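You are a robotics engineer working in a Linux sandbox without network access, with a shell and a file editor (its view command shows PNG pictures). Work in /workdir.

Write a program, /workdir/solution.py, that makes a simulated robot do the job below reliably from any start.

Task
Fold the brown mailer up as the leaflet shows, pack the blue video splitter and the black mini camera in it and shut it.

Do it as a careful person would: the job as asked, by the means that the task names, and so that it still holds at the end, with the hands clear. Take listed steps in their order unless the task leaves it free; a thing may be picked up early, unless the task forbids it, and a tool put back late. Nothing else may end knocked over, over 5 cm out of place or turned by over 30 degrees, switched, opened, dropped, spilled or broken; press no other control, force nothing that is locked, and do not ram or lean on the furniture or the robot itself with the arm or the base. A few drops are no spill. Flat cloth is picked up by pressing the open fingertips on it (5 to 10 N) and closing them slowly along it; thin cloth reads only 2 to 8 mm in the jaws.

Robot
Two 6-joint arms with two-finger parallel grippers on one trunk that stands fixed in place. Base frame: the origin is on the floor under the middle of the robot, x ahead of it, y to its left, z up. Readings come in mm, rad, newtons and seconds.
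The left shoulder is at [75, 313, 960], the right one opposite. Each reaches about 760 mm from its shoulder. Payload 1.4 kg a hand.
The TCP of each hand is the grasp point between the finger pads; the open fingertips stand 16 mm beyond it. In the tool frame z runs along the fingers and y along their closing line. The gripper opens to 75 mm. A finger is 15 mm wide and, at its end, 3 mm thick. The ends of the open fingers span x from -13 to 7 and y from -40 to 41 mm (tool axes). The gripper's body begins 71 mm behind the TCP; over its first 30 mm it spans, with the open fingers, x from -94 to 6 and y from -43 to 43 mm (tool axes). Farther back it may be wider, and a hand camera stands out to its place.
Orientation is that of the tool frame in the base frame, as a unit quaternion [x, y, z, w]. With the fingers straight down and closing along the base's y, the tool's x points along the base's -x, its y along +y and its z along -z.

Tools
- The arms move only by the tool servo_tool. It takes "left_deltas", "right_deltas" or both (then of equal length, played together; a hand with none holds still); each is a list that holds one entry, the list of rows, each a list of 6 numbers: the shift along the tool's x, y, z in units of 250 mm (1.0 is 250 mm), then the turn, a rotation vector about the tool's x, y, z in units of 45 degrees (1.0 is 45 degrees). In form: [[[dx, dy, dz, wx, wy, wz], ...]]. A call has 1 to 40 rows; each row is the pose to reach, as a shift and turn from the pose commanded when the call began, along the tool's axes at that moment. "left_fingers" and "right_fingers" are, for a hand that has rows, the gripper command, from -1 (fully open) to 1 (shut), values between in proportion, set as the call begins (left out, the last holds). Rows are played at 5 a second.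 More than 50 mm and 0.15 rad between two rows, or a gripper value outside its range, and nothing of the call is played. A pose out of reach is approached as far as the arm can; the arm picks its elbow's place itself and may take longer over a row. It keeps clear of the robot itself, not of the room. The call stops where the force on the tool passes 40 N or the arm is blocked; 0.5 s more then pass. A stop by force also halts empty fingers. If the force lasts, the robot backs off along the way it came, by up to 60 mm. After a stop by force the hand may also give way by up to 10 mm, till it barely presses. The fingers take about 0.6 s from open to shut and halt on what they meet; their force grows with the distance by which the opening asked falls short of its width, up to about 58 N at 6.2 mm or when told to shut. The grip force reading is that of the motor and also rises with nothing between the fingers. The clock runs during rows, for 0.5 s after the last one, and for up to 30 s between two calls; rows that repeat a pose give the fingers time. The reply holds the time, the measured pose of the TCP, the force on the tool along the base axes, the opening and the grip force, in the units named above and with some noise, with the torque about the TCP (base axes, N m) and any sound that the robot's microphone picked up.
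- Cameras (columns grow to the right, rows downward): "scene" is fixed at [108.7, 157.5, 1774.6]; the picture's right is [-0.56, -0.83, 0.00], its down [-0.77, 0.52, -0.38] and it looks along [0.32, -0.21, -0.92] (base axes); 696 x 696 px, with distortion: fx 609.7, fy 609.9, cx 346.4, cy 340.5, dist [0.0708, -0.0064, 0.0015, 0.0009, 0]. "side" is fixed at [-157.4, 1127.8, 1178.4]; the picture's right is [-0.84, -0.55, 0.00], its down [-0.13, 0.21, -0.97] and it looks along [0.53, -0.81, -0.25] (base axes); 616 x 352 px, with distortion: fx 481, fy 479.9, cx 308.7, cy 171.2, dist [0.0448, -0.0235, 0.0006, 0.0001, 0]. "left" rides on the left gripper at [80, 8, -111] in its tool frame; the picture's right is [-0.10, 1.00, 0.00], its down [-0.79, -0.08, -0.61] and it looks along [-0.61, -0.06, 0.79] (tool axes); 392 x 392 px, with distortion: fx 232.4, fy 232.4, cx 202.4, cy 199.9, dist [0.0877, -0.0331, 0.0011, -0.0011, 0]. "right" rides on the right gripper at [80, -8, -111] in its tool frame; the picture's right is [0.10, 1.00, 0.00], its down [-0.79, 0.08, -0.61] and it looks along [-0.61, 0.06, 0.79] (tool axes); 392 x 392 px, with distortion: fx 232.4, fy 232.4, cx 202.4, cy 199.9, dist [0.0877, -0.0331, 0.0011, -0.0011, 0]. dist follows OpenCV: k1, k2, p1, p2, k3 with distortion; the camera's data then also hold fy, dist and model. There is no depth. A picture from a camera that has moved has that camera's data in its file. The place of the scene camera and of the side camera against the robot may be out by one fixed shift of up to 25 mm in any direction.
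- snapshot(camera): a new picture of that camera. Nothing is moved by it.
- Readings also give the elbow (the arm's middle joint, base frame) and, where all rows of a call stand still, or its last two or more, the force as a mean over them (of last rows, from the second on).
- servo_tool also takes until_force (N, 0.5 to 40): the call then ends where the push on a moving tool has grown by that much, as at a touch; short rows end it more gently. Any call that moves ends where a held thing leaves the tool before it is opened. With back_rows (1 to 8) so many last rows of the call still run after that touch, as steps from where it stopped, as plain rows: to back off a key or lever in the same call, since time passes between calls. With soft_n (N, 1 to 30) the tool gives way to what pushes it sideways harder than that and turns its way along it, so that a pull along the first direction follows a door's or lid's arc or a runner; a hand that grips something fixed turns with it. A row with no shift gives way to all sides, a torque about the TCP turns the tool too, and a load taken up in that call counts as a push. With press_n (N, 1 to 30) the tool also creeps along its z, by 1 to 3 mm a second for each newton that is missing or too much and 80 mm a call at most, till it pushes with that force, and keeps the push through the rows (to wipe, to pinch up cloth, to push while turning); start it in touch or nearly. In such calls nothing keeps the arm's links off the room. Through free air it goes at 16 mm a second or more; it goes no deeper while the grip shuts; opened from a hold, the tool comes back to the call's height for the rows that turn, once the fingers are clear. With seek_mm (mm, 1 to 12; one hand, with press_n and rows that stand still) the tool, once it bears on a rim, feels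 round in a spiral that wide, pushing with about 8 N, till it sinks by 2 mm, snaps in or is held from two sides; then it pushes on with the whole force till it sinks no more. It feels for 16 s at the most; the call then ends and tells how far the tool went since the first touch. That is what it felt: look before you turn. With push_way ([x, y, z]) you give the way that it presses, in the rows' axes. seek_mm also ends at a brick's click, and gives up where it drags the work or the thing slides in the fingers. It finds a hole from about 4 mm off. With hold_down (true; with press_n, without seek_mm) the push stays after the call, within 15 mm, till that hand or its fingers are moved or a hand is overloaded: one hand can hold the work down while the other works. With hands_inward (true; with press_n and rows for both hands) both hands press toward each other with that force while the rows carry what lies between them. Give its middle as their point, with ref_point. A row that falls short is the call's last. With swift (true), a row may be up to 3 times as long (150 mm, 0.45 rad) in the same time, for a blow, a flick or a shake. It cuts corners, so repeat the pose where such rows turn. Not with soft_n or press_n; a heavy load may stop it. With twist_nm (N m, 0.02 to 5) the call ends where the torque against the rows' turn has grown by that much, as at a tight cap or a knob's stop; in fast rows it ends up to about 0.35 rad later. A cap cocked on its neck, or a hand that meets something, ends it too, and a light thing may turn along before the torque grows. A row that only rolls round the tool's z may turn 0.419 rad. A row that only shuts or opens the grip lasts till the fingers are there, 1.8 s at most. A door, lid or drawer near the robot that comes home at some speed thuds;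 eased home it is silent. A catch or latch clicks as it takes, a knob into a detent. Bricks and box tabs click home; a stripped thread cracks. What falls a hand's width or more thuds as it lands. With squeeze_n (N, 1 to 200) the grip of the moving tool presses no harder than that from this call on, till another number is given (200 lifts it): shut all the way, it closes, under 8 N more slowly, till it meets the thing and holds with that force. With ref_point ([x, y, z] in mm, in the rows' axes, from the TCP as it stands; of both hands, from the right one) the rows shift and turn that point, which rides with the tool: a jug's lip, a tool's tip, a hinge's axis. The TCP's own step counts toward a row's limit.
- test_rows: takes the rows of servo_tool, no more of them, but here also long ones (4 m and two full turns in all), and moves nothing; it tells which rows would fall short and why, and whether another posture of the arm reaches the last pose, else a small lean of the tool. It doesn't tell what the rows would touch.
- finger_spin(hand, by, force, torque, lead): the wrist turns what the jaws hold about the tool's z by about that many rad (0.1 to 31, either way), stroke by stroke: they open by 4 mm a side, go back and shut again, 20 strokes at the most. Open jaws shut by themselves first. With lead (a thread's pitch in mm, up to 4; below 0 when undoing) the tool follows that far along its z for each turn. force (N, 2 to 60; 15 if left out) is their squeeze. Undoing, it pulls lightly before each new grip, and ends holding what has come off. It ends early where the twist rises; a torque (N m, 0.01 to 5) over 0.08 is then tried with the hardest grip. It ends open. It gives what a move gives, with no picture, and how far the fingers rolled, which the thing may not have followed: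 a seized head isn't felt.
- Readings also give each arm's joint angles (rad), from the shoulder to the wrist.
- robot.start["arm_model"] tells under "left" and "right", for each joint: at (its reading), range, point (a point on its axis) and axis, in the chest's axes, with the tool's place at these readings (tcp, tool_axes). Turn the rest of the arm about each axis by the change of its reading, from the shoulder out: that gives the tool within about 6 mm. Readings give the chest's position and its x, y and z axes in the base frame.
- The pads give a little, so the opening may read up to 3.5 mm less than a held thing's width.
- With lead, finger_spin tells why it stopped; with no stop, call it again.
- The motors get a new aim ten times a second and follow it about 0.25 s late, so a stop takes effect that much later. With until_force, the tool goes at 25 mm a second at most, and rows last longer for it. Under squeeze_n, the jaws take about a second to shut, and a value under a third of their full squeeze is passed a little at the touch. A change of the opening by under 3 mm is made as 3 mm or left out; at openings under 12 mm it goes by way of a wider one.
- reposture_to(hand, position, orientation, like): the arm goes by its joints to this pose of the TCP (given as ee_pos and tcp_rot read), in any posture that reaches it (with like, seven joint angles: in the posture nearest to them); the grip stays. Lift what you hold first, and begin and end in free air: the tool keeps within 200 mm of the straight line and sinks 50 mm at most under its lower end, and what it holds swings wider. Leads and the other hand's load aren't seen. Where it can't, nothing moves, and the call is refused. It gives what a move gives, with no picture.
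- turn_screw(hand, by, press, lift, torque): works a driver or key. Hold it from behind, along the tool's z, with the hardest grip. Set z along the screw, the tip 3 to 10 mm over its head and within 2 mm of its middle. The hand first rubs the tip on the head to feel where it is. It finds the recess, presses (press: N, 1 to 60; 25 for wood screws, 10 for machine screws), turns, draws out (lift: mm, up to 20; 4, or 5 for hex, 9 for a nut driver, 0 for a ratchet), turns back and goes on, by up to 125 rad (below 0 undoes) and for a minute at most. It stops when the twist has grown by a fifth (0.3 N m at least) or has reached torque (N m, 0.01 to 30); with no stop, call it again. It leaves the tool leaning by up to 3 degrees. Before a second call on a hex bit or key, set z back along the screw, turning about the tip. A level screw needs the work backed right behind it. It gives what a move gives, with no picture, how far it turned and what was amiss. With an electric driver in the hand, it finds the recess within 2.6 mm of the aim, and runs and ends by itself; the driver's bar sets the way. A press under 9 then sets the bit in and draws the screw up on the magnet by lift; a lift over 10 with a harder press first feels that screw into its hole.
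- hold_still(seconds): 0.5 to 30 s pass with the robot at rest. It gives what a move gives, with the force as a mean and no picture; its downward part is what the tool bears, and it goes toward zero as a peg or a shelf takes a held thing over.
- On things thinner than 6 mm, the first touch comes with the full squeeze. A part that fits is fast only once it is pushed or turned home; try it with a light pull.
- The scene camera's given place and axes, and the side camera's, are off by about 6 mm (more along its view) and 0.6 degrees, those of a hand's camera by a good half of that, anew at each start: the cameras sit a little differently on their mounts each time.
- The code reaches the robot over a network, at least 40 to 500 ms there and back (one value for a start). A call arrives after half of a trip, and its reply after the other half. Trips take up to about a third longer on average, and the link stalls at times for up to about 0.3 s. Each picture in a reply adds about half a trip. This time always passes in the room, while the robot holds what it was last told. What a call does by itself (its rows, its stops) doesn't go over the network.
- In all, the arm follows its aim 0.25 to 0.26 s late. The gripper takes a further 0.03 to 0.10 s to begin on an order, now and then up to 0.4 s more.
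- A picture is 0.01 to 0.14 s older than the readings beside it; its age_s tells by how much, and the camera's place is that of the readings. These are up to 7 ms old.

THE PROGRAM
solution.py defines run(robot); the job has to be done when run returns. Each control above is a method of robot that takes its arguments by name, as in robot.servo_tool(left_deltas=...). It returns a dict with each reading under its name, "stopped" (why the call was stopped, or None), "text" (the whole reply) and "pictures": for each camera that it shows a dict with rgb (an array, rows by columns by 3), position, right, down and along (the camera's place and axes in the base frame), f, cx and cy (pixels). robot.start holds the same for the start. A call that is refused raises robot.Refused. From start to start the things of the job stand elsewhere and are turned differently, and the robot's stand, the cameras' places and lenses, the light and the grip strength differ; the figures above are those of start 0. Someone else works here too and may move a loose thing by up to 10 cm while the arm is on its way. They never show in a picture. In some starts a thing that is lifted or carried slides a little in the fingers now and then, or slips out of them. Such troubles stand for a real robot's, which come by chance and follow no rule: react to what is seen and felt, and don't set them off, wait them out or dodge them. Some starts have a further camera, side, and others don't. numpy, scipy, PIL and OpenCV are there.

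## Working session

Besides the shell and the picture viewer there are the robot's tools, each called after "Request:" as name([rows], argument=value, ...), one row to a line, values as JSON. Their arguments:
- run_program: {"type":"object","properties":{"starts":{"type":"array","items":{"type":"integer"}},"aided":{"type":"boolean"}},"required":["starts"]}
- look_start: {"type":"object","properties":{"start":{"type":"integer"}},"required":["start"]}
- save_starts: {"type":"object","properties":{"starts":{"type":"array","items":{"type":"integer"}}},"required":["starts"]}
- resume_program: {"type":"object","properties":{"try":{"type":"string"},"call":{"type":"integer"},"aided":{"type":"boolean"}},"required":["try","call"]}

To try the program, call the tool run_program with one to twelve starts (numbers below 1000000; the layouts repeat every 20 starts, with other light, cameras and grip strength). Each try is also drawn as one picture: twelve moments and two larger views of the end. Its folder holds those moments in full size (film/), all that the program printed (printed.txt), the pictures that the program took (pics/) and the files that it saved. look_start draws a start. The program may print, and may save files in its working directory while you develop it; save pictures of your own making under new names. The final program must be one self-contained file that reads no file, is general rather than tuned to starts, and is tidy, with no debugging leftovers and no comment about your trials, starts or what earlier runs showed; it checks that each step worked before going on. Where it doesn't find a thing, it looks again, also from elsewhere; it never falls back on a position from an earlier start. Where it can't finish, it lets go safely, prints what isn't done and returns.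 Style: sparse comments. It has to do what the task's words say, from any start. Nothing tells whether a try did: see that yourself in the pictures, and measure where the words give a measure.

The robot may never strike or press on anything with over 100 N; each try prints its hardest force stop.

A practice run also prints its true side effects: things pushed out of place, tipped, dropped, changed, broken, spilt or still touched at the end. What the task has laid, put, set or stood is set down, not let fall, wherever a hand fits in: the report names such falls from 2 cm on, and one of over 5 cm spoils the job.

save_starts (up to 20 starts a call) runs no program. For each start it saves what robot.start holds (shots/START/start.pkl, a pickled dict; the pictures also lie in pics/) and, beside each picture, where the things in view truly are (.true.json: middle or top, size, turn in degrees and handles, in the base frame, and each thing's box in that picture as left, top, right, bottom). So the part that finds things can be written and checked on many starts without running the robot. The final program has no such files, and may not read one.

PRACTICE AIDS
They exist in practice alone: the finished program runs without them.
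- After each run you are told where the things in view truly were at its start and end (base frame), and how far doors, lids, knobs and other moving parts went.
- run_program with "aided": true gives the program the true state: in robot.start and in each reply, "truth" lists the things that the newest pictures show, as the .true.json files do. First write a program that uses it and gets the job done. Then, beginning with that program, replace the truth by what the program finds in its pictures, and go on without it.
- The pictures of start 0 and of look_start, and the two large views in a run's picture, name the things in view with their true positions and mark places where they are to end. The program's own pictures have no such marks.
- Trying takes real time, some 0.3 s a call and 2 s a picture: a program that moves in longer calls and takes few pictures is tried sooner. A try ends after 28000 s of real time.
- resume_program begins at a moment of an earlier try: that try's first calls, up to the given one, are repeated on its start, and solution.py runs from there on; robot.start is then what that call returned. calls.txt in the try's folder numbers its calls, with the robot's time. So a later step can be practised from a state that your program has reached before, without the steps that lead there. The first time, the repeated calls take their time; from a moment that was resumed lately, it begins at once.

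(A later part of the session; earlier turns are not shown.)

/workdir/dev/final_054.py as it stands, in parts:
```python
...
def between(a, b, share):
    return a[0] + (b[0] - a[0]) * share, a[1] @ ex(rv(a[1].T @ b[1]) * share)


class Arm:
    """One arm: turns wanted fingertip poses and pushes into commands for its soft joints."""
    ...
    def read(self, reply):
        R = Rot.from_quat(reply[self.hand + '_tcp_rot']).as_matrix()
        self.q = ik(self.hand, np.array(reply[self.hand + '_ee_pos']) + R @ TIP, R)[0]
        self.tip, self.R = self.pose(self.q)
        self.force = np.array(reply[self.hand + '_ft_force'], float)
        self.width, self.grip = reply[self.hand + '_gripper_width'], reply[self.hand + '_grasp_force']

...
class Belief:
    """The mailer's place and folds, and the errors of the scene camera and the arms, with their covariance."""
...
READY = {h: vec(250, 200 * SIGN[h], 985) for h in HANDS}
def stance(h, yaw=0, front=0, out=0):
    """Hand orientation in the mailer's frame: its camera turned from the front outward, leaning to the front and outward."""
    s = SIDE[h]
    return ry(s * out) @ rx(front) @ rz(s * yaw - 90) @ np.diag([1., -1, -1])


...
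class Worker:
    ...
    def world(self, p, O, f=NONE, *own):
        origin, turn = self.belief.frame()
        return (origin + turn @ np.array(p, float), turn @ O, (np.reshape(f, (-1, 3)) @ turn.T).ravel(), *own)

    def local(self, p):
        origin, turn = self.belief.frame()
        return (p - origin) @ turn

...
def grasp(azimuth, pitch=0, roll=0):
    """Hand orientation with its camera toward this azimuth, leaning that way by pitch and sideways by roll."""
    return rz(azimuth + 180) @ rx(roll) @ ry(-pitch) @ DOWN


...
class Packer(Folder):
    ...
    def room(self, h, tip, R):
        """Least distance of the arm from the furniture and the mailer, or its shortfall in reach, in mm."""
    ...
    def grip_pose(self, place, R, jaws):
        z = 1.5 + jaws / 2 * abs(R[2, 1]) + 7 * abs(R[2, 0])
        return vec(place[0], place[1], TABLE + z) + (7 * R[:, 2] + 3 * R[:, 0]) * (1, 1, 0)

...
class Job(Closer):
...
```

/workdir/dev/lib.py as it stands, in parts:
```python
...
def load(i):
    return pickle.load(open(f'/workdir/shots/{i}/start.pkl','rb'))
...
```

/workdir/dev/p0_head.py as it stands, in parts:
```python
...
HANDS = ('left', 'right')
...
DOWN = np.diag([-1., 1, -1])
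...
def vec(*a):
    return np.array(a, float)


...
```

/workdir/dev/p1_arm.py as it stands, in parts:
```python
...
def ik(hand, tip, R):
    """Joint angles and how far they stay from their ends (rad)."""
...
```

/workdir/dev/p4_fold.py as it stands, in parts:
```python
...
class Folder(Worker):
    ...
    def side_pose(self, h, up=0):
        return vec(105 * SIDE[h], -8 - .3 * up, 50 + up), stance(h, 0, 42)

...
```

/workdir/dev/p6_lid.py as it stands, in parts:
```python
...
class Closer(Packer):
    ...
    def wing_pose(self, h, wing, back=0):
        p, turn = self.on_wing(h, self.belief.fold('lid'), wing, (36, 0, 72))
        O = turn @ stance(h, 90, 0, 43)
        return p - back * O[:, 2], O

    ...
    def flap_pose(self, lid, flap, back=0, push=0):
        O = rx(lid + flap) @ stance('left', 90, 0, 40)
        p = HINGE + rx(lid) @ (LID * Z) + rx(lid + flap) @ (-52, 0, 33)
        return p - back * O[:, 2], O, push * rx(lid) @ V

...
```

```bash
cd /workdir; cat dev/p1_arm.py; sed -n 1,200p dev/p4_fold.py
```

```text
# ---------------------------------------------------------------- arms

LOW = vec(-2.583, -1.536, 0.035, -1.536, 0.035, -2.059)
HIGH = vec(3.019, 2.059, 3.054, 1.536, 3.107, 2.059)
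STIFF = vec(80, 80, 80, 10, 10, 10) * 1000           # N mm per rad
DEAD = np.radians([.25, .72, .48, .4, .3, .33])      # joint friction, as an angle
WRIST = vec(-44, 0, -166.3)


def fk(hand, q):
    """Fingertip, orientation, joint points and joint axes."""
    s, d = SIGN[hand], np.degrees(q)
    foot = vec(60, 300 * s, 960)
    R = rz(-s * d[0])
    across, shoulder = R[:, 1], foot + R @ (20, 0, 0)
    R = R @ ry(d[1])
    elbow = shoulder + R @ (0, 0, 264)
    R = R @ ry(d[2] - 90)
    knuckle = elbow + R @ (245, 0, 60)
    R = R @ ry(d[3] - 90)
    wrist, fifth = knuckle + R @ (0, 0, -74), s * R[:, 0]
    R = R @ rx(s * (d[4] - 90)) @ rz(s * d[5])
    axes = np.array([(0, 0, -s), across, across, across, fifth, s * R[:, 2]])
    R = R @ DOWN
    return wrist + R @ (TIP - WRIST), R, np.array([foot, shoulder, elbow, knuckle, wrist, wrist]), axes


def ik(hand, tip, R):
    """Joint angles and how far they stay from their ends (rad)."""
    s = SIGN[hand]
    w = tip + R @ (WRIST - TIP) - (60, 300 * s, 960)
    azimuth = np.arctan2(w[1], w[0])
    M = rz(-np.degrees(azimuth)) @ R @ DOWN
    pitch, yaw, roll = np.arctan2(M[0, 2], M[2, 2]), -np.arcsin(np.clip(M[1, 2], -1, 1)), np.arctan2(M[1, 0], M[1, 1])
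    x, z = np.hypot(w[0], w[1]) - 20 + 74 * np.sin(pitch), w[2] + 74 * np.cos(pitch)
    fore = np.hypot(245, 60)
    c = (x * x + z * z - 264 ** 2 - fore ** 2) / (2 * 264 * fore)
    bend = np.arccos(np.clip(c, -1, 1))
    q2 = np.arctan2(x, z) - np.arctan2(fore * np.sin(bend), 264 + fore * np.cos(bend))
    q3 = bend + np.arctan2(60, 245)
    q = vec(-s * azimuth, q2, q3, pitch + np.pi - q2 - q3, np.pi / 2 + s * yaw, s * roll)
    return q, min((q - LOW).min(), (HIGH - q).min(), (1 - c) * 5)


def jacobian(hand, q):
    tip, _, points, axes = fk(hand, q)
    return np.c_[np.cross(axes, tip - points), axes].T


def between(a, b, share):
    return a[0] + (b[0] - a[0]) * share, a[1] @ ex(rv(a[1].T @ b[1]) * share)


class Arm:
    """One arm: turns wanted fingertip poses and pushes into commands for its soft joints."""

    def __init__(self, hand, reply):
        self.hand, self.offset, self.slack = hand, np.zeros(6), np.zeros(3)
        self.read(reply)
        self.halt()
        self.lose(0, 0)

    def pose(self, q):
        tip, R = fk(self.hand, q + self.offset)[:2]
        return tip + self.slack, R

    def read(self, reply):
        R = Rot.from_quat(reply[self.hand + '_tcp_rot']).as_matrix()
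        self.q = ik(self.hand, np.array(reply[self.hand + '_ee_pos']) + R @ TIP, R)[0]
        self.tip, self.R = self.pose(self.q)
        self.force = np.array(reply[self.hand + '_ft_force'], float)
        self.width, self.grip = reply[self.hand + '_gripper_width'], reply[self.hand + '_grasp_force']

    def halt(self):
        self.aim, self.q_aim, self.drag = (self.tip, self.R, np.zeros(6)), self.q, np.zeros(6)

    def lever(self):
        """How a shift and turn of the base frame moves the tool."""
        return np.block([[np.eye(3), np.cross(np.eye(3), self.tip).T], [np.zeros((3, 3)), np.eye(3)]])

    def spread(self, shift, turn):
        back = np.linalg.inv(self.lever())
        return back @ np.diag(np.repeat((shift, turn), 3) ** 2) @ back.T

    def lose(self, shift, turn, sent=None):
        """The command has jumped to about this pose, or else the measured one."""
        self.sent, self.doubt = sent or fk(self.hand, self.q)[:2], self.spread(shift, turn)

    def anchor(self):
        """Hanging free, the arm shows where its command truly is."""
        if not self.aim[2].any():
            (p, R), (p0, R0), H = fk(self.hand, self.q)[:2], fk(self.hand, self.q_aim)[:2], self.lever()
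            if np.linalg.norm(p - p0) > 18:
                self.doubt = self.doubt + self.spread(20, .06)
            gain = self.doubt @ H.T @ np.linalg.inv(H @ self.doubt @ H.T + np.diag(np.repeat((2.2, .008), 3) ** 2))
            shift, turn = np.split(gain @ np.r_[p - p0, rv(R @ R0.T)], 2)
            self.doubt = self.doubt - gain @ H @ self.doubt
            self.sent = ex(turn) @ (self.sent[0] - p) + p + shift + np.cross(turn, p), ex(turn) @ self.sent[1]

    def correct(self, error):
        self.offset, self.slack = np.radians(error[:6]), error[6:9].copy()
        self.tip, self.R = self.pose(self.q)
        self.aim = (*self.pose(self.q_aim), self.aim[2])

    def plan(self, way, step, turn):
        """Wanted (tip, R, push) for every row."""
        rows, (p0, R0, f0) = [], self.aim
        for p, R, f, *own in way:
            w, f = rv(R0.T @ R), np.r_[f, 0, 0, 0][:6]
            n = max(np.linalg.norm(p - p0) / (own[0] if own else step), np.linalg.norm(w) / turn,
                    np.linalg.norm((f - f0)[:3]) / 5, 1)
            n = int(np.ceil(n - 1e-3))
            rows += [(p0 + (p - p0) * k / n, R0 @ ex(w * k / n), f0 + (f - f0) * k / n) for k in range(1, n + 1)]
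            p0, R0, f0 = p, R, f
        return rows

    def command(self, row):
        q = np.clip(ik(self.hand, row[0] - self.slack, row[1])[0] - self.offset, LOW + .07, HIGH - .07)
        self.drag = np.clip(self.drag + (q - self.q_aim) / np.radians(.15), -1, 1)
        self.aim, self.q_aim = row, q
        q = q + DEAD * self.drag + jacobian(self.hand, q).T @ row[2] / STIFF
        return fk(self.hand, np.clip(q, LOW + .07, HIGH - .07))[:2]

    def delta(self, pose, since):
        (p, R), (p0, R0) = pose, since
        return np.r_[R0.T @ (p - R @ TIP - p0 + R0 @ TIP) / 250, rv(R0.T @ R) / (np.pi / 4)]


class Body:
    def __init__(self, robot):
        self.robot, self.reply = robot, robot.start
        self.arm = {h: Arm(h, robot.start) for h in HANDS}
        self.clicks, self.slackened = 0, []

    def take(self, reply):
        self.reply = reply
        for arm in self.arm.values():
            arm.read(reply)

    def move(self, ways, jaws=None, step=42, turn=.12, rest=0, **options):
        """Plays ways of (tip, R, push) for one hand or both."""
        while self.slackened:
            arm = self.arm[self.slackened.pop()]
            held, arm.aim = arm.aim, (*arm.aim[:2], np.zeros(6))
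            if held[2].any():
                self.move({arm.hand: [held]})
        ways = {**{h: [self.arm[h].aim] for h in jaws or {}}, **ways}
        if not ways:
            return
        rows = {h: self.arm[h].plan(way, step, turn) for h, way in ways.items()}
        rows = {h: [self.arm[h].aim] + r + r[-1:] * (max(map(len, rows.values())) + rest - len(r)) for h, r in rows.items()}
        played = [(0, {h: self.arm[h].sent for h in rows})]
        for k in range(1, max(map(len, rows.values()))):
            last, now = played[-1][1], {h: self.arm[h].command(rows[h][k]) for h in rows}
            d = np.array([self.arm[h].delta(now[h], last[h]) for h in rows])
            n = int(max(np.linalg.norm(d[:, :3], axis=1).max() / .19, np.linalg.norm(d[:, 3:], axis=1).max() / .18)) + 1
            played += [(k, {h: between(last[h], now[h], j / n) for h in rows}) for j in range(1, n + 1)]
        for first in range(0, len(played) - 1, 40):
            part, args = played[first:first + 41], dict(options)
            for h in rows:
                arm = self.arm[h]
                args[h + '_deltas'] = [[arm.delta(row[h], arm.sent).tolist() for _, row in part[1:]]]
                if jaws and h in jaws:
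                    args[h + '_fingers'] = float(np.clip(1 - jaws[h] / 37.5, -1, 1))
                arm.sent = part[-1][1][h]
            self.take(self.robot.servo_tool(**args))
            text = self.reply['text']
            self.clicks += text.count('click')
            if self.reply['stopped']:
                self.slackened = [h for h in HANDS if h not in rows]
                for h, arm in self.arm.items():
                    arm.lose(4, .015)
                    if h in rows:
                        arm.halt()
                row = re.search(r'stopped in row (\d+).*left the tool', text)
                if not row:
                    raise Upset
                k = part[min(int(row[1]), len(part) - 1)][0]
                return self.move({h: r[min(k, len(r) - 1 - rest):len(r) - rest] for h, r in rows.items()},
                                 jaws, step, turn, rest, **options)
            short = re.search(r'(\w+) hand out of reach.*row (\d+): .*short by ([\d.]+) mm', text)
            if short:
                return self.give_up(rows, *part[min(int(short[2]), len(part) - 1) - 1:][:2], short[1], float(short[3]))

    def give_up(self, rows, reached, barred, hand, short):
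        """The robot ended the call between these two rows, at the end of its reach or to keep clear of itself."""
        share = np.clip(1 - short / (np.linalg.norm(barred[1][hand][0] - reached[1][hand][0]) + .1), 0, 1)
        for h, way in rows.items():
            self.arm[h].command(way[min(reached[0], barred[0] - 1)])
            self.arm[h].lose(6, .03, between(reached[1][h], barred[1][h], share))
        if any(np.linalg.norm(way[-1][0] - self.arm[h].aim[0]) > 12 for h, way in rows.items()):
            raise Upset

    def look(self, camera):
        if camera in HANDS:      # the links swing on after the motors have stopped
            self.take(self.robot.hold_still(seconds=.6))
        return self.robot.snapshot(camera=camera)['pictures'][camera]


# ---------------------------------------------------------------- folding

class Folder(Worker):
    def pry(self, h, hinge, way, length, O, force, lift, upto):
        """Lands an open finger beside a flat panel, leans its pad on the edge and raises it by friction."""
        outer = 16 * O[:, 1] * np.sign(O[:, 1] @ way)
        pad = lambda p, f=NONE, *own: (p - outer, O, np.r_[f, np.cross(outer, f)], *own)
        hinge = hinge * (1, 1, 0)
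        spot = hinge + way * (length + 6)
        self.go({h: [pad(spot + 35 * Z), pad(spot + 10 * Z, NONE, 15)]}, {h: 32}, rest=1)
        self.check(h)
        self.go({h: [pad(spot + 2 * Z, NONE, 5), pad(spot, -2 * Z, 5)]})
        hinge[2] = (self.tip(h) + outer)[2]
        for k in range(3):
            self.go({h: [pad(hinge + way * (length - 2), -(3 + k) * way - (2 - .5 * k) * Z, 3)]})
            reach = (self.tip(h) + outer - hinge) @ way
            if reach < length:
                break
        row = lambda a, share=1: pad(hinge + spoke(way, a) * (reach - 1), -force * spoke(way, a) + spoke(way, a + 90) * lift * share)
        start = np.degrees(15 / length)
        self.go({h: [pad(hinge + way * (reach - 1), -force * way - 2 * Z)] * 2 + [row(start * k, k) for k in (.25, .5, .75, 1)]})
        if np.linalg.norm(self.tip(h) + outer - hinge) > reach - 14:
            self.go({h: [row(a) for a in np.linspace(start, upto, 7)[1:]]}, step=10, rest=1)
        end = self.tip(h) + outer
        self.go({h: [pad(end - 4 * Z + 6 * way), pad(end + 20 * way), pad(end + 22 * way + 16 * Z)]}, step=12)

    def lift(self, h, hinge, way, length, O, force, lift, angles, width):
        """Leans a pad on the edge of a panel that stands a little off the table, and raises it further."""
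        outer = width / 2 * O[:, 1] * np.sign(O[:, 1] @ way)
        depth = min(length * spoke(way, angles[0])[2] - 3, 16)
        pad = lambda a, gap, f=NONE: (hinge + length * spoke(way, a) - depth * (Z + way * abs(O[2, 1])) + gap * way - outer,
                                      O, np.r_[f, np.cross(outer, f)])
        row = lambda a, share: pad(a, -1, -force * spoke(way, a) + spoke(way, a + 90) * lift * share)
        self.go({h: [(pad(angles[0], 14)[0] + 40 * Z, O), pad(angles[0], 14)]}, {h: width}, step=25)
        self.go({h: [pad(angles[0], 0), row(angles[0], 0)] + [row(a, 1) for a in np.linspace(*angles, 9)[1:]]}, step=10, rest=2)
        p = self.tip(h)
        self.go({h: [(p + 8 * way - 6 * Z, O), (p + 34 * way - 6 * Z, O), (p + 36 * way + 20 * Z, O)]}, step=15)

    def arc(self, hinge, way, length, angles, O, push, overlap=13):
        """Carries a raised panel round its crease: by its edge while it rises, by its face from there on."""
        def row(a):
            p = length * spoke(way, a) - overlap * Z + 4 * way if a < 90 else (length - overlap) * spoke(way, a) + 4 * spoke(way, a - 90)
            along = max(a + 90, 150)
            return np.maximum(hinge + p, (-999, -999, 6)), O(a), push * spoke(way, along) / np.sin(np.radians(along - a))
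        return [row(a) for a in angles]

    def meet(self, row, gap):
        """Comes down beside a panel and takes up the push gently, since a knock would jar the holding hand."""
        p, O, f = row
        return [(p + gap + 30 * Z, O), (p + gap, O), (p, O, NONE, 5), (p, O, f / 4), (p, O, f / 2), (p, O, f * 3 / 4)]

    def back_ear(self, h):
        s, o, name = SIDE[h], OTHER[h], h + ' back ear'
        hinge, way = vec(105 * s, 82, CARD / 2), s * U
        front = self.lean(h, [(172 * s, 82, 90), (65 * s, 82, 90)], out=10, least=4)
        O = lambda a: stance(h, 0, front, np.interp(a, (90, 150), (15, 5)))
        hold = stance(o, 15, self.lean(o, [(-62 * s, 40, 100)], 15, 14), 14)
        pressing = self.pressing(-62 * s, 40, hold, 18)
        self.unpark(*HANDS)
        holding = np.linalg.norm(self.aim(o)[0] - pressing[-1][0]) < 12
        self.go({h: self.up(h) + [((150 * s, 82, 90), O(0))], o: pressing[-1:] if holding else self.up(o) * 3 + pressing}, {h: 0, o: 0})
        if self.belief.fold(name) < 14:
            self.pry(h, hinge, way, 54, O(0), 4.5, 1.8, 60)
            self.belief.expect({name: 24}, 10)
        a = self.measure(h, name, 0, 100)
        if a >= 14:
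            rows = self.arc(hinge, way, 54, np.linspace(a, 170, 10), O, 2)
            self.go({h: self.meet(rows[0], 16 * way) + rows + [((65 * s, 82, 7), O(170), -4 * Z)]}, {h: 0}, step=20, rest=4)
            self.go({h: self.arc(hinge, way, 54, (150, 125, 100, 80), O, 0) + [((128 * s, 82, 85), O(0))]}, step=25)
            self.belief.expect({name: 92}, 6)
            return self.measure(h, name, 0, 120) > 76

    def ear_pose(self, h, wall, front):
        """The hand on a back ear, with the back wall at this angle."""
        O = stance(h, 0, front)
        return vec(105 * SIDE[h], 59, 1.5) + 52 * spoke(V, 46 + wall) + 10 * O[:, 2], O

    def ear_lean(self, h, wall, less=60):
        return self.lean(h, [self.ear_pose(h, wall, 0)[0] + Z * z for z in (0, 70)], least=int(max(wall - less, -12)))

    def press_base(self):
        O = stance('right', 90, 0, 25)
        self.go({'right': self.up('right', 140) + [((80, 35, 140), O)] + self.pressing(52, 33, O, 24)}, {'right': 31})

    def find_back(self):
        """A back wall that was let go has sunk, and its weight may have tipped the blank."""
        if self.belief.fold('back') > 48:
            if self.arm['right'].aim[2][2] > -5:
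                self.press_base()
            self.belief.expect({'back': min(self.belief.fold('back'), 48) - 6}, 10)
            self.measure('left', 'back', 0, 70)

    def take_ear(self, h):
        lean = self.ear_lean(h, self.belief.fold('back'))
        off = lambda d: (self.ear_pose(h, self.belief.fold('back'), lean)[0] - d * stance(h, 0, lean)[:, 2], stance(h, 0, lean))

        def take():
            self.rise(h)
            self.go({h: self.up(h, 110) + [off(80), off(42)]}, {h: 45}, rest=1)
            self.check(h)
            self.go({h: [off(0)]}, step=20)
            self.pinch(h)
            return True
        self.insist('the back wall was not raised', take, h)
        return lean

    def leave_ear(self, h):
        p, O = self.aim(h)
        if self.arm[h].aim[2][2] < -4:
            self.go({h: [(p, O)]})
        self.go({h: [(p, O)]}, {h: 35}, rest=2)
        self.go({h: [(p - 40 * O[:, 2] + 10 * Z, O), (p - 50 * O[:, 2] + 35 * Z, rx(6) @ O)]})

    def raise_back(self, lean, goal, most):
        """Both hands turn the back wall upright by its ears, stroke by stroke, and carry the mailer to the goal."""
        wall, start = self.belief.fold('back'), self.belief.x[POSE].copy()
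        pose = lambda h, more=0: self.ear_pose(h, wall + more, lean[h] + more)
        while wall < 89:
            gain, ways = min(92 - wall, 58 - max(lean.values())), {h: [] for h in HANDS}
            for k in np.linspace(.125, 1, 8):
                self.belief.x[POSE] = start + (goal - start) * np.clip((k - .25) / .75, 0, 1)
                for h in HANDS:
                    ways[h].append(self.world(*pose(h, gain * min(1, k * 1.15)), -2.5 * Z))
            wall, start, lean = wall + gain, goal, {h: a + gain for h, a in lean.items()}
            self.belief.expect({'back': wall}, 4)
            self.body.move(ways, step=25, rest=2)
            for h in HANDS:
                if wall < 89 or lean[h] > most + 4:
                    self.go({h: [pose(h)]}, {h: 24}, rest=1)
                    lean[h] = self.ear_lean(h, wall, 60 if wall < 89 else wall - most)
                    self.go({h: [pose(h)]})
                    self.pinch(h)
        return lean

    def rock(self, way, edge, beyond, force, angle):
        """Both hands tilt the mailer over an edge of its base, so that the table bends the panel beyond that edge."""
        held, pivot = {h: self.aim(h) for h in HANDS}, edge * way

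        def row(h, a, share):
            R, f = ex(np.cross(Z, way) * np.radians(a)), -force * share * Z
            p = pivot + R @ (held[h][0] - pivot)
            return p - (1.2 * way + abs(way[0]) * V) * a, R @ held[h][1], np.r_[f, np.cross((beyond * way - (p - pivot) * np.abs(way)), f)]
        angles = np.linspace(0, angle, 8)
        self.go({h: [row(h, a, min(a / 12, 1)) for a in angles] for h in HANDS}, rest=6)
        self.go({h: [row(h, a, .5) for a in (*angles[-2:1:-1], 7, 4.5, 2.5, 1, 0)] for h in HANDS})

    def station(self):
        """Where both hands reach all round the mailer."""
        return vec(400, max(np.interp(self.edge, (-372, -222), (-15, 100)), self.edge + 322), -90)

    def square_up(self):
        self.find_back()
        lean = self.raise_back({h: self.take_ear(h) for h in HANDS}, self.station(), 25)
        self.rock(-V, 59, 38, 3.5, 40)
        self.leave_ear('right')
        self.go({'left': [self.ear_pose('left', 92 - less, lean['left'] - less) for less in (12, 24, 34)]})
        self.belief.expect({'back': 58, 'front': 15}, 4)
        self.see('right', 12, 4) or self.see('scene', 60, 15)
        self.press_base()
        self.leave_ear('left')
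        self.belief.expect({'back': 43}, 6)
        return self.measure('left', 'back', 0, 70) > 25

    def front_wall(self):
        h, hinge = 'left', vec(-62, -59, CARD / 2)
        low = stance(h, 90, 14, 5)
        aside = [((-120, -50, 110), stance(h, 60, 6, 15))] if self.aim(h)[0][1] > -40 else []
        self.go({h: self.up(h, 110) + aside + [((-62, -115, 80), low)]}, {h: 40}, rest=1)
        a = self.measure(h, 'front', 0, 90)
        if a < 24:
            self.lift(h, hinge, -V, 68, low, 4.5, 4, (a, 72), 40)
            self.belief.expect({'front': 30}, 10)
            a = self.measure(h, 'front', 0, 60)
        if a > 18:
            O = lambda a: stance(h, 90, np.interp(a, (25, 60, 90, 150), (10, 14, 14, 5)), np.interp(a, (20, 90), (10, 25)))
            rows = self.arc(hinge, -V, 68, np.linspace(a, 170, 12), O, 4.5)
            self.go({h: self.meet(rows[0], -14 * V) + rows + [((-62, -4, 7), O(170), -8 * Z)]}, {h: 0}, step=20, rest=25)
            self.go({h: self.arc(hinge, -V, 68, (150, 125, 100, 80), O, 0) + [((-72, -85, 105), O(80))]}, step=25)
            self.belief.expect({'front': 92, 'left front ear': -42, 'right front ear': -42}, 6)
            return self.measure(h, 'front', 0, 120) > 76

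    def pinch_front(self, h):
        O = stance(h, 90, 0, 25)
        grip = lambda z: (vec(72 * SIDE[h], -59, 1.5) + 40 * spoke(-V, self.belief.fold('front')) + z * Z, O)
        self.go({h: self.up(h, 110) + [grip(68), grip(42)]}, {h: 50}, rest=1)
        self.check(h)
        self.go({h: [grip(0)]}, step=25)
        self.pinch(h)
        self.go({h: [(*grip(0), -10 * Z)]})
        return True

    def leave_front(self, h):
        p, O = self.aim(h)
        self.go({h: [(p, O)]})
        self.go({}, {h: 45}, rest=1)
        self.go({h: [(p + 70 * Z, O)]})

    def front_ear(self, h):
```

```bash
cd /workdir; sed -n 200,330p dev/p4_fold.py; cat dev/p0_head.py; cat > /tmp/r1.py <<'E'
import sys,pickle,os
sys.path.insert(0,'/workdir')
src=open('/workdir/dev/final_054.py').read()
G={}; exec(src,G); globals().update(G)
import numpy as np
np.set_printoptions(precision=1,suppress=True,linewidth=200)
st=pickle.load(open('/workdir/runs/055_start1012/state_camera.pkl','rb'))
J=Job.__new__(Job); J.belief=Belief(); J.belief.__dict__.update(st['belief']); J.__dict__.update({k:v for k,v in st['job'].items()})
J.arm={}
for h in HANDS:
    a=Arm.__new__(Arm); a.__dict__.update(st['arms'][h]); J.arm[h]=a
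print(J.belief.x[:3],J.folded,J.edge)
h='left'; R=grasp(273,5,0); tip=J.grip_pose(vec(508,297,3),R,75)-65*R[:,2]
start=(READY[h],DOWN); s=-1
def prof(way): return [[J.room(h,*between(a,b,k)) for k in np.linspace(.08,1,12)] for a,b in zip([start]+way,way)]
ways=[[(tip,R)]]+[[J.world((u*s,v,z),stance(h,yaw,10))[:2],(tip,R)] for z in (125,270) for u,v in ((235,-10),(245,60),(200,-30)) for yaw in (40,0,80)]
print('end',J.room(h,tip,R))
for w in ways: print(J.local(w[0][0]),np.array(prof(w)).round(0).tolist())
E
python3 /tmp/r1.py
```

```text
    def front_ear(self, h):
        s, name, O = SIDE[h], h + ' front ear', stance(h, 10, 8, 10)
        at = lambda out, back, z=44: ((s * (105 + out), -59 + back, z), O)
        self.rise(h)
        self.go({h: self.up(h, 115) + [at(38, -42, 115), at(38, -42, 80)]}, {h: 0})
        self.check(h)
        path = [at(38, -42), at(38, -15), at(30, 10), at(15, 27), at(0, 32), at(-20, 28), at(-34, 18)]
        self.go({h: path + [(*at(-39, 8), -3 * V)]}, step=20, rest=5)
        self.go({h: path[:3:-1] + [at(16, 32), at(22, 28, 110)]}, step=25)
        self.belief.expect({name: 92}, 6)
        return self.measure(h, name, 0, 120) > 76

    def front_ears(self):
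        for h in HANDS:
            self.insist('the front wall was not held', lambda: self.pinch_front(h), h)
            if h == 'right':
                self.leave_front('left')
            self.insist('a front ear is not folded', lambda: self.front_ear(OTHER[h]), OTHER[h])
        return True

    def hold_back_wall(self):
        self.find_back()
        lean = {'left': self.take_ear('left')}
        if self.arm['right'].width < 10:
            self.leave_front('right')
        lean['right'] = self.take_ear('right')
        self.raise_back(lean, self.station() + (10, 0, 0), 44)
        for h in HANDS:
            self.rock(SIDE[h] * U, 108.5, 30, 2, 38)
            self.belief.expect({h + ' outer': 14}, 4)
        self.go({'right': [(*self.aim('right'), -12 * Z)]})
        self.leave_ear('left')
        return self.measure('scene', 'back', 40, 100) > 82

    def side_wall(self, h):
        s = SIDE[h]
        way, foot = s * U, vec(108.5 * s, -12, CARD / 2)
        flat = stance(h, 0, 8, 12)
        self.go({h: self.up(h, 120) + [((200 * s, -22, 110), stance(h, 0, 25, 12)), ((215 * s, -22, 100), flat)]}, {h: 60}, rest=1)
        a = self.measure(h, h + ' outer', 0, 60)
        if a < 20:
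            self.lift(h, foot, way, 141, flat, 2.2, 1.2, (a, 68), 60)
            self.belief.expect({h + ' outer': 30}, 6)
            self.belief.expect({h + ' top': 2, h + ' inner': 2}, 4)
            a = self.measure(h, h + ' outer', 0, 60)
        if a < 15:
            return False
        O = lambda a: stance(h, 0, np.interp(a, (20, 50), (30, 47)), np.interp(a, (50, 92), (12, 6)))
        rows = self.arc(foot + 44 * V, way, 141, np.linspace(a, 92, 8), O, 1.2, 17)
        start = rows[0][0] + 14 * way
        self.go({h: [(start + 50 * Z - 20 * V, O(a)), (start + 25 * Z, O(a)), (start, O(a))] + rows}, {h: 0}, step=22)
        inner = lambda u, z, width, f=NONE: (vec((u + width / 2) * s, 34, z), stance(h, 0, 47), f)
        self.go({h: [inner(92, 110, 0, -2 * way), inner(84, 97, 0, -2 * way - Z)]}, step=12)
        self.go({h: [inner(81, 94, 60, -way - 1.5 * Z)]}, {h: 60}, step=12, rest=1)
        self.go({h: [inner(82, 75, 60, -way - 5 * Z), inner(74, 55, 60, -4.5 * Z), inner(70, 38, 60, -3 * Z)]}, step=12)
        self.go({h: [inner(80, 33, 42, -Z)]}, {h: 42}, step=12, rest=1)
        self.lock(h)
        self.go({h: [self.side_pose(h)]}, step=20)
        self.belief.expect({h + name: 90 for name in (' outer', ' top', ' inner', ' front ear', ' back ear')}, 2)
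        return True

    def lock(self, h):
        """Pinches the doubled wall lightly, pushes it down with the gripper's body until both tabs click, then seats it."""
        at = lambda z, force=0: (vec(105 * SIDE[h], 34, z), stance(h, 0, 50), np.r_[-force * Z, 45 * force * U])
        home = self.body.clicks + 2
        for _ in range(6):
            with suppress(Upset):
                self.go({h: [at(32)]}, {h: 0}, step=8, rest=3)
            with suppress(Upset):
                self.go({}, {h: 0}, rest=1, squeeze_n=6)
                self.go({h: [at(26, 12), at(21, 19)]}, step=3, rest=3)
            clicked = self.body.clicks >= home
            with suppress(Upset):
                self.go({h: [at(19, 26)]}, step=3, rest=3)
            self.go({h: [(self.tip(h) + 4 * Z, at(0)[1])]})
            self.go({h: [at(33)]}, {h: 30}, squeeze_n=200, rest=1)
            if clicked:
                return
        raise Failed(f'lock the {h} wall')

    def side_pose(self, h, up=0):
        return vec(105 * SIDE[h], -8 - .3 * up, 50 + up), stance(h, 0, 42)

    def side_walls(self):
        self.insist('the left wall is not locked', lambda: self.side_wall('left'), 'left', tries=3)
        self.pinch('left', 5)
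        self.go({'left': [(*self.side_pose('left'), -10 * Z)]})
        self.leave_ear('right')
        self.insist('the right wall is not locked', lambda: self.side_wall('right'), 'right', tries=3)
        self.go({'left': [self.side_pose('left')]})
        self.go({}, {'left': 30}, rest=1)
        self.go({h: [self.side_pose(h, 65)] for h in HANDS})
        self.belief.expect({'back': 90, 'front': 90}, 1)
        self.folded = True
        self.park(*HANDS)
        return True
"""Folds the mailer, packs the video splitter and the mini camera in it and shuts it.

A hinged model of the mailer is fitted to the pictures. Moves are given in its frame (u right, v back, z up)
as a fingertip pose and a push, in mm, degrees and newtons.
"""
import re
from collections import namedtuple
from contextlib import suppress
from itertools import product

import cv2
import numpy as np
from scipy.optimize import least_squares, minimize
from scipy.spatial.transform import Rotation as Rot

HANDS = ('left', 'right')
SIGN = {'left': 1, 'right': -1}
DOWN = np.diag([-1., 1, -1])
TIP = np.array([0., 0, 16])
TABLE = 740.


class Failed(Exception):
    """The job cannot be finished."""


class Upset(Exception):
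    """A step has to begin anew."""


def vec(*a):
    return np.array(a, float)


def ex(w):
    return Rot.from_rotvec(w).as_matrix()


def rv(R):
    return Rot.from_matrix(R).as_rotvec()


def rx(a):
    c, s = np.cos(np.radians(a)), np.sin(np.radians(a))
    return np.array([[1, 0, 0], [0, c, -s], [0, s, c]])


def ry(a):
    c, s = np.cos(np.radians(a)), np.sin(np.radians(a))
    return np.array([[c, 0, s], [0, 1, 0], [-s, 0, c]])


def rz(a):
    c, s = np.cos(np.radians(a)), np.sin(np.radians(a))
    return np.array([[c, -s, 0], [s, c, 0], [0, 0, 1]])
[408.5  98.9 -89.6] True -229.0
end 13.10286062983522
[-189.4  101.1   66.9] [[18.0, 30.0, 42.0, 52.0, 49.0, 24.0, -0.0, -1.0, -0.0, -5.0, -20.0, 13.0]]
[-235.  -10.  125.] [[16.0, 26.0, 37.0, 47.0, 58.0, 68.0, 68.0, 60.0, 55.0, 53.0, 53.0, 49.0], [29.0, 7.0, 7.0, 14.0, 12.0, -2.0, -1.0, 15.0, 14.0, -16.0, -14.0, 13.0]]
[-235.  -10.  125.] [[16.0, 27.0, 37.0, 48.0, 58.0, 68.0, 61.0, 58.0, 60.0, 49.0, 39.0, 37.0], [34.0, 33.0, 33.0, 21.0, 12.0, 9.0, 13.0, 22.0, -2.0, -22.0, -9.0, 13.0]]
[-235.  -10.  125.] [[15.0, 25.0, 36.0, 46.0, 57.0, 69.0, 62.0, 56.0, 52.0, 48.0, 38.0, 31.0], [31.0, 38.0, 14.0, -3.0, 0.0, 6.0, -8.0, 6.0, 14.0, -6.0, -19.0, 13.0]]
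[-245.   60.  125.] [[16.0, 26.0, 36.0, 46.0, 56.0, 49.0, 35.0, 26.0, 24.0, 22.0, 15.0, 14.0], [20.0, 24.0, 21.0, 13.0, 9.0, 16.0, 27.0, 17.0, -2.0, -22.0, -8.0, 13.0]]
[-245.   60.  125.] [[16.0, 27.0, 37.0, 47.0, 57.0, 49.0, 48.0, 38.0, 21.0, 19.0, 29.0, 42.0], [37.0, 32.0, 27.0, 25.0, 27.0, 33.0, 22.0, 3.0, -17.0, -21.0, -3.0, 13.0]]
[-245.   60.  125.] [[16.0, 25.0, 35.0, 46.0, 56.0, 60.0, 53.0, 42.0, 39.0, 40.0, 41.0, 36.0], [12.0, -3.0, 7.0, 11.0, 3.0, -1.0, 14.0, 20.0, 9.0, -18.0, -14.0, 13.0]]
[-200.  -30.  125.] [[16.0, 26.0, 36.0, 47.0, 58.0, 68.0, 79.0, 71.0, 65.0, 57.0, 48.0, 41.0], [31.0, 22.0, -1.0, -2.0, -0.0, 1.0, -8.0, 7.0, 15.0, -13.0, -16.0, 13.0]]
[-200.  -30.  125.] [[16.0, 27.0, 37.0, 48.0, 58.0, 69.0, 61.0, 52.0, 47.0, 46.0, 46.0, 33.0], [18.0, 13.0, 10.0, 16.0, 6.0, -2.0, -2.0, 14.0, 2.0, -22.0, -10.0, 13.0]]
[-200.  -30.  125.] [[15.0, 25.0, 35.0, 46.0, 57.0, 68.0, 59.0, 51.0, 45.0, 41.0, 40.0, 38.0], [21.0, 14.0, 16.0, 4.0, -3.0, -1.0, -8.0, -1.0, 13.0, -3.0, -21.0, 13.0]]
[-235.  -10.  270.] [[7.0, 7.0, 8.0, 9.0, 10.0, 11.0, 12.0, 13.0, 14.0, 14.0, 15.0, 15.0], [25.0, 34.0, 42.0, 49.0, 28.0, 11.0, 9.0, 20.0, 14.0, -16.0, -14.0, 13.0]]
[-235.  -10.  270.] [[7.0, 8.0, 9.0, 10.0, 11.0, 11.0, 12.0, 12.0, 12.0, 12.0, 12.0, 11.0], [21.0, 31.0, 40.0, 47.0, 30.0, 18.0, 20.0, 24.0, -2.0, -22.0, -9.0, 13.0]]
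[-235.  -10.  270.] [[6.0, 6.0, 7.0, 8.0, 10.0, 11.0, 13.0, 15.0, 17.0, 19.0, 21.0, 22.0], [34.0, 43.0, 51.0, 55.0, 38.0, 14.0, 5.0, 10.0, 28.0, -6.0, -19.0, 13.0]]
[-245.   60.  270.] [[7.0, 7.0, 8.0, 8.0, 8.0, 8.0, 7.0, 5.0, 3.0, -1.0, -5.0, -12.0], [-1.0, 10.0, 19.0, 27.0, 29.0, 25.0, 33.0, 25.0, -2.0, -22.0, -8.0, 13.0]]
[-245.   60.  270.] [[7.0, 8.0, 9.0, 9.0, 9.0, 8.0, 6.0, 4.0, 0.0, -5.0, -12.0, -23.0], [-9.0, 4.0, 15.0, 26.0, 35.0, 40.0, 31.0, 5.0, -17.0, -21.0, -3.0, 13.0]]
[-245.   60.  270.] [[6.0, 7.0, 7.0, 7.0, 8.0, 9.0, 9.0, 9.0, 9.0, 9.0, 8.0, 6.0], [16.0, 25.0, 31.0, 36.0, 27.0, 15.0, 21.0, 33.0, 14.0, -18.0, -14.0, 13.0]]
[-200.  -30.  270.] [[7.0, 7.0, 8.0, 9.0, 10.0, 11.0, 12.0, 13.0, 14.0, 15.0, 17.0, 18.0], [28.0, 37.0, 45.0, 52.0, 32.0, 7.0, -3.0, 10.0, 18.0, -13.0, -16.0, 13.0]]
[-200.  -30.  270.] [[7.0, 8.0, 9.0, 10.0, 11.0, 12.0, 12.0, 13.0, 14.0, 14.0, 15.0, 15.0], [25.0, 35.0, 44.0, 47.0, 25.0, 6.0, 3.0, 18.0, 2.0, -22.0, -10.0, 13.0]]
[-200.  -30.  270.] [[6.0, 6.0, 7.0, 8.0, 9.0, 11.0, 12.0, 14.0, 17.0, 19.0, 21.0, 23.0], [35.0, 45.0, 52.0, 36.0, 38.0, 19.0, -2.0, 2.0, 22.0, -3.0, -21.0, 13.0]]
```

```bash
cd /workdir; cat dry.py | head -70; cat > /tmp/r2.py <<'E'
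exec(open('/tmp/r1.py').read().split("h='left'")[0])
def m(h,*w): 
    q,mar=ik(h,*J.world(*w)[:2]); return mar
for y in (-15,50,100):
  for x in (370,410,440):
    print('x,y',x,y)
    for name,f in dict(wingL=lambda:min(m('left',*J.wing_pose('left',w,b)) for w,b in((0,60),(0,0),(55,0),(103,0))),wingR=lambda:min(m('right',*J.wing_pose('right',w,b)) for w,b in((0,60),(0,0),(55,0),(103,0))),
        wallL=lambda:min(m('left',*J.side_pose('left',u)) for u in (0,55)),wallR=lambda:min(m('right',*J.side_pose('right',u)) for u in (0,55)),
        flap=lambda:min(m('left',*J.flap_pose(*a)[:2]) for a in ((0,20,65),(0,20),(-20,80),(-33,113)))).items():
        o=[]
        for yaw in range(-115,-64,5):
            J.belief.x[:3]=x,y,yaw; o.append(f())
        print('  %6s'%name,' '.join('%5.2f'%v for v in o))
E
python3 /tmp/r2.py
```

```text
[408.5  98.9 -89.6] True -229.0
x,y 370 -15
   wingL -0.48 -0.16  0.04  0.20  0.34  0.47  0.59  0.69  0.70  0.66  0.51
   wingR  0.59  0.62  0.64  0.61  0.50  0.39  0.27  0.14 -0.01 -0.21 -0.46
   wallL  0.71  0.68  0.66  0.65  0.65  0.66  0.68  0.72  0.76  0.79  0.63
   wallR  0.71  0.69  0.65  0.61  0.58  0.57  0.56  0.57  0.59  0.61  0.64
    flap  0.31  0.27  0.23  0.20  0.17  0.16  0.14  0.14  0.15  0.16  0.18
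x,y 410 -15
   wingL -2.01 -1.02 -0.32  0.04  0.22  0.38  0.52  0.64  0.76  0.70  0.59
   wingR  0.68  0.74  0.68  0.56  0.44  0.30  0.15 -0.03 -0.37 -0.99 -1.93
   wallL  0.86  0.83  0.80  0.79  0.78  0.78  0.80  0.82  0.86  0.85  0.77
   wallR  0.84  0.79  0.75  0.72  0.70  0.69  0.70  0.71  0.73  0.76  0.80
    flap  0.30  0.37  0.33  0.29  0.26  0.24  0.23  0.22  0.22  0.22  0.24
x,y 440 -15
   wingL -3.23 -2.20 -1.17 -0.26  0.09  0.29  0.45  0.59  0.71  0.71  0.60
   wingR  0.70  0.76  0.64  0.51  0.37  0.21  0.02 -0.31 -1.17 -2.16 -3.16
   wallL  0.97  0.94  0.91  0.90  0.89  0.88  0.89  0.91  0.92  0.87  0.84
   wallR  0.85  0.87  0.84  0.81  0.80  0.80  0.81  0.82  0.85  0.88  0.91
    flap  0.17  0.33  0.40  0.36  0.33  0.31  0.29  0.28  0.28  0.28  0.29
x,y 370 50
   wingL -0.52 -0.28 -0.09  0.05  0.18  0.29  0.40  0.50  0.58  0.55  0.54
   wingR  0.44  0.56  0.67  0.78  0.67  0.55  0.42  0.27  0.11 -0.13 -0.64
   wallL  0.58  0.54  0.51  0.49  0.47  0.47  0.48  0.49  0.52  0.56  0.62
   wallR  0.56  0.72  0.84  0.85  0.81  0.79  0.77  0.76  0.77  0.78  0.81
    flap  0.20  0.23  0.18  0.14  0.10  0.07  0.04  0.03  0.02  0.02  0.03
x,y 410 50
   wingL -1.92 -1.02 -0.43 -0.11  0.07  0.21  0.34  0.46  0.58  0.68  0.65
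   wingR  0.48  0.59  0.70  0.72  0.60  0.45  0.30  0.10 -0.25 -1.14 -2.17
   wallL  0.74  0.69  0.66  0.63  0.61  0.60  0.60  0.61  0.63  0.67  0.71
   wallR  0.69  0.84  0.87  0.91  0.92  0.90  0.89  0.89  0.90  0.92  0.94
    flap  0.17  0.29  0.29  0.24  0.20  0.17  0.14  0.12  0.11  0.11  0.11
x,y 440 50
   wingL -3.14 -2.20 -1.25 -0.37 -0.07  0.12  0.28  0.42  0.54  0.66  0.75
   wingR  0.48  0.60  0.71  0.66  0.52  0.36  0.16 -0.19 -1.24 -2.31 -3.40
   wallL  0.86  0.82  0.78  0.75  0.73  0.71  0.71  0.71  0.73  0.76  0.80
   wallR  0.78  0.85  0.89  0.94  1.00  1.00  0.99  1.00  1.01  1.03  1.06
    flap  0.06  0.22  0.35  0.32  0.28  0.24  0.22  0.20  0.18  0.18  0.18
x,y 370 100
   wingL -0.59 -0.40 -0.21 -0.08  0.04  0.15  0.25  0.34  0.43  0.50  0.47
   wingR  0.28  0.40  0.52  0.63  0.74  0.65  0.51  0.36  0.17 -0.17 -1.01
   wallL  0.51  0.47  0.43  0.40  0.37  0.36  0.35  0.36  0.37  0.40  0.44
   wallR  0.48  0.63  0.78  0.85  0.89  0.95  0.96  0.94  0.94  0.95  0.96
    flap  0.01  0.12  0.18  0.12  0.07  0.03 -0.01 -0.04 -0.06 -0.08 -0.08
x,y 410 100
   wingL -2.04 -1.21 -0.51 -0.26 -0.07  0.07  0.20  0.31  0.42  0.52  0.59
   wingR  0.29  0.41  0.54  0.65  0.69  0.54  0.38  0.16 -0.37 -1.45 -2.55
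   wallL  0.68  0.63  0.59  0.55  0.52  0.50  0.49  0.49  0.50  0.52  0.55
   wallR  0.60  0.75  0.85  0.88  0.93  0.99  1.05  1.07  1.07  1.08  1.09
    flap  0.00  0.11  0.23  0.23  0.18  0.14  0.11  0.08  0.05  0.04  0.03
x,y 440 100
   wingL -3.26 -2.39 -1.50 -0.61 -0.24 -0.02  0.13  0.27  0.40  0.51  0.62
   wingR  0.28  0.41  0.53  0.65  0.61  0.44  0.22 -0.39 -1.49 -2.62 -3.78
   wallL  0.81  0.76  0.71  0.68  0.64  0.62  0.60  0.60  0.60  0.62  0.64
   wallR  0.68  0.83  0.86  0.91  0.96  1.02  1.08  1.15  1.17  1.18  1.21
    flap -0.06  0.10  0.22  0.31  0.26  0.22  0.19  0.16  0.13  0.12  0.11cat: dry.py: No such file or directory
```

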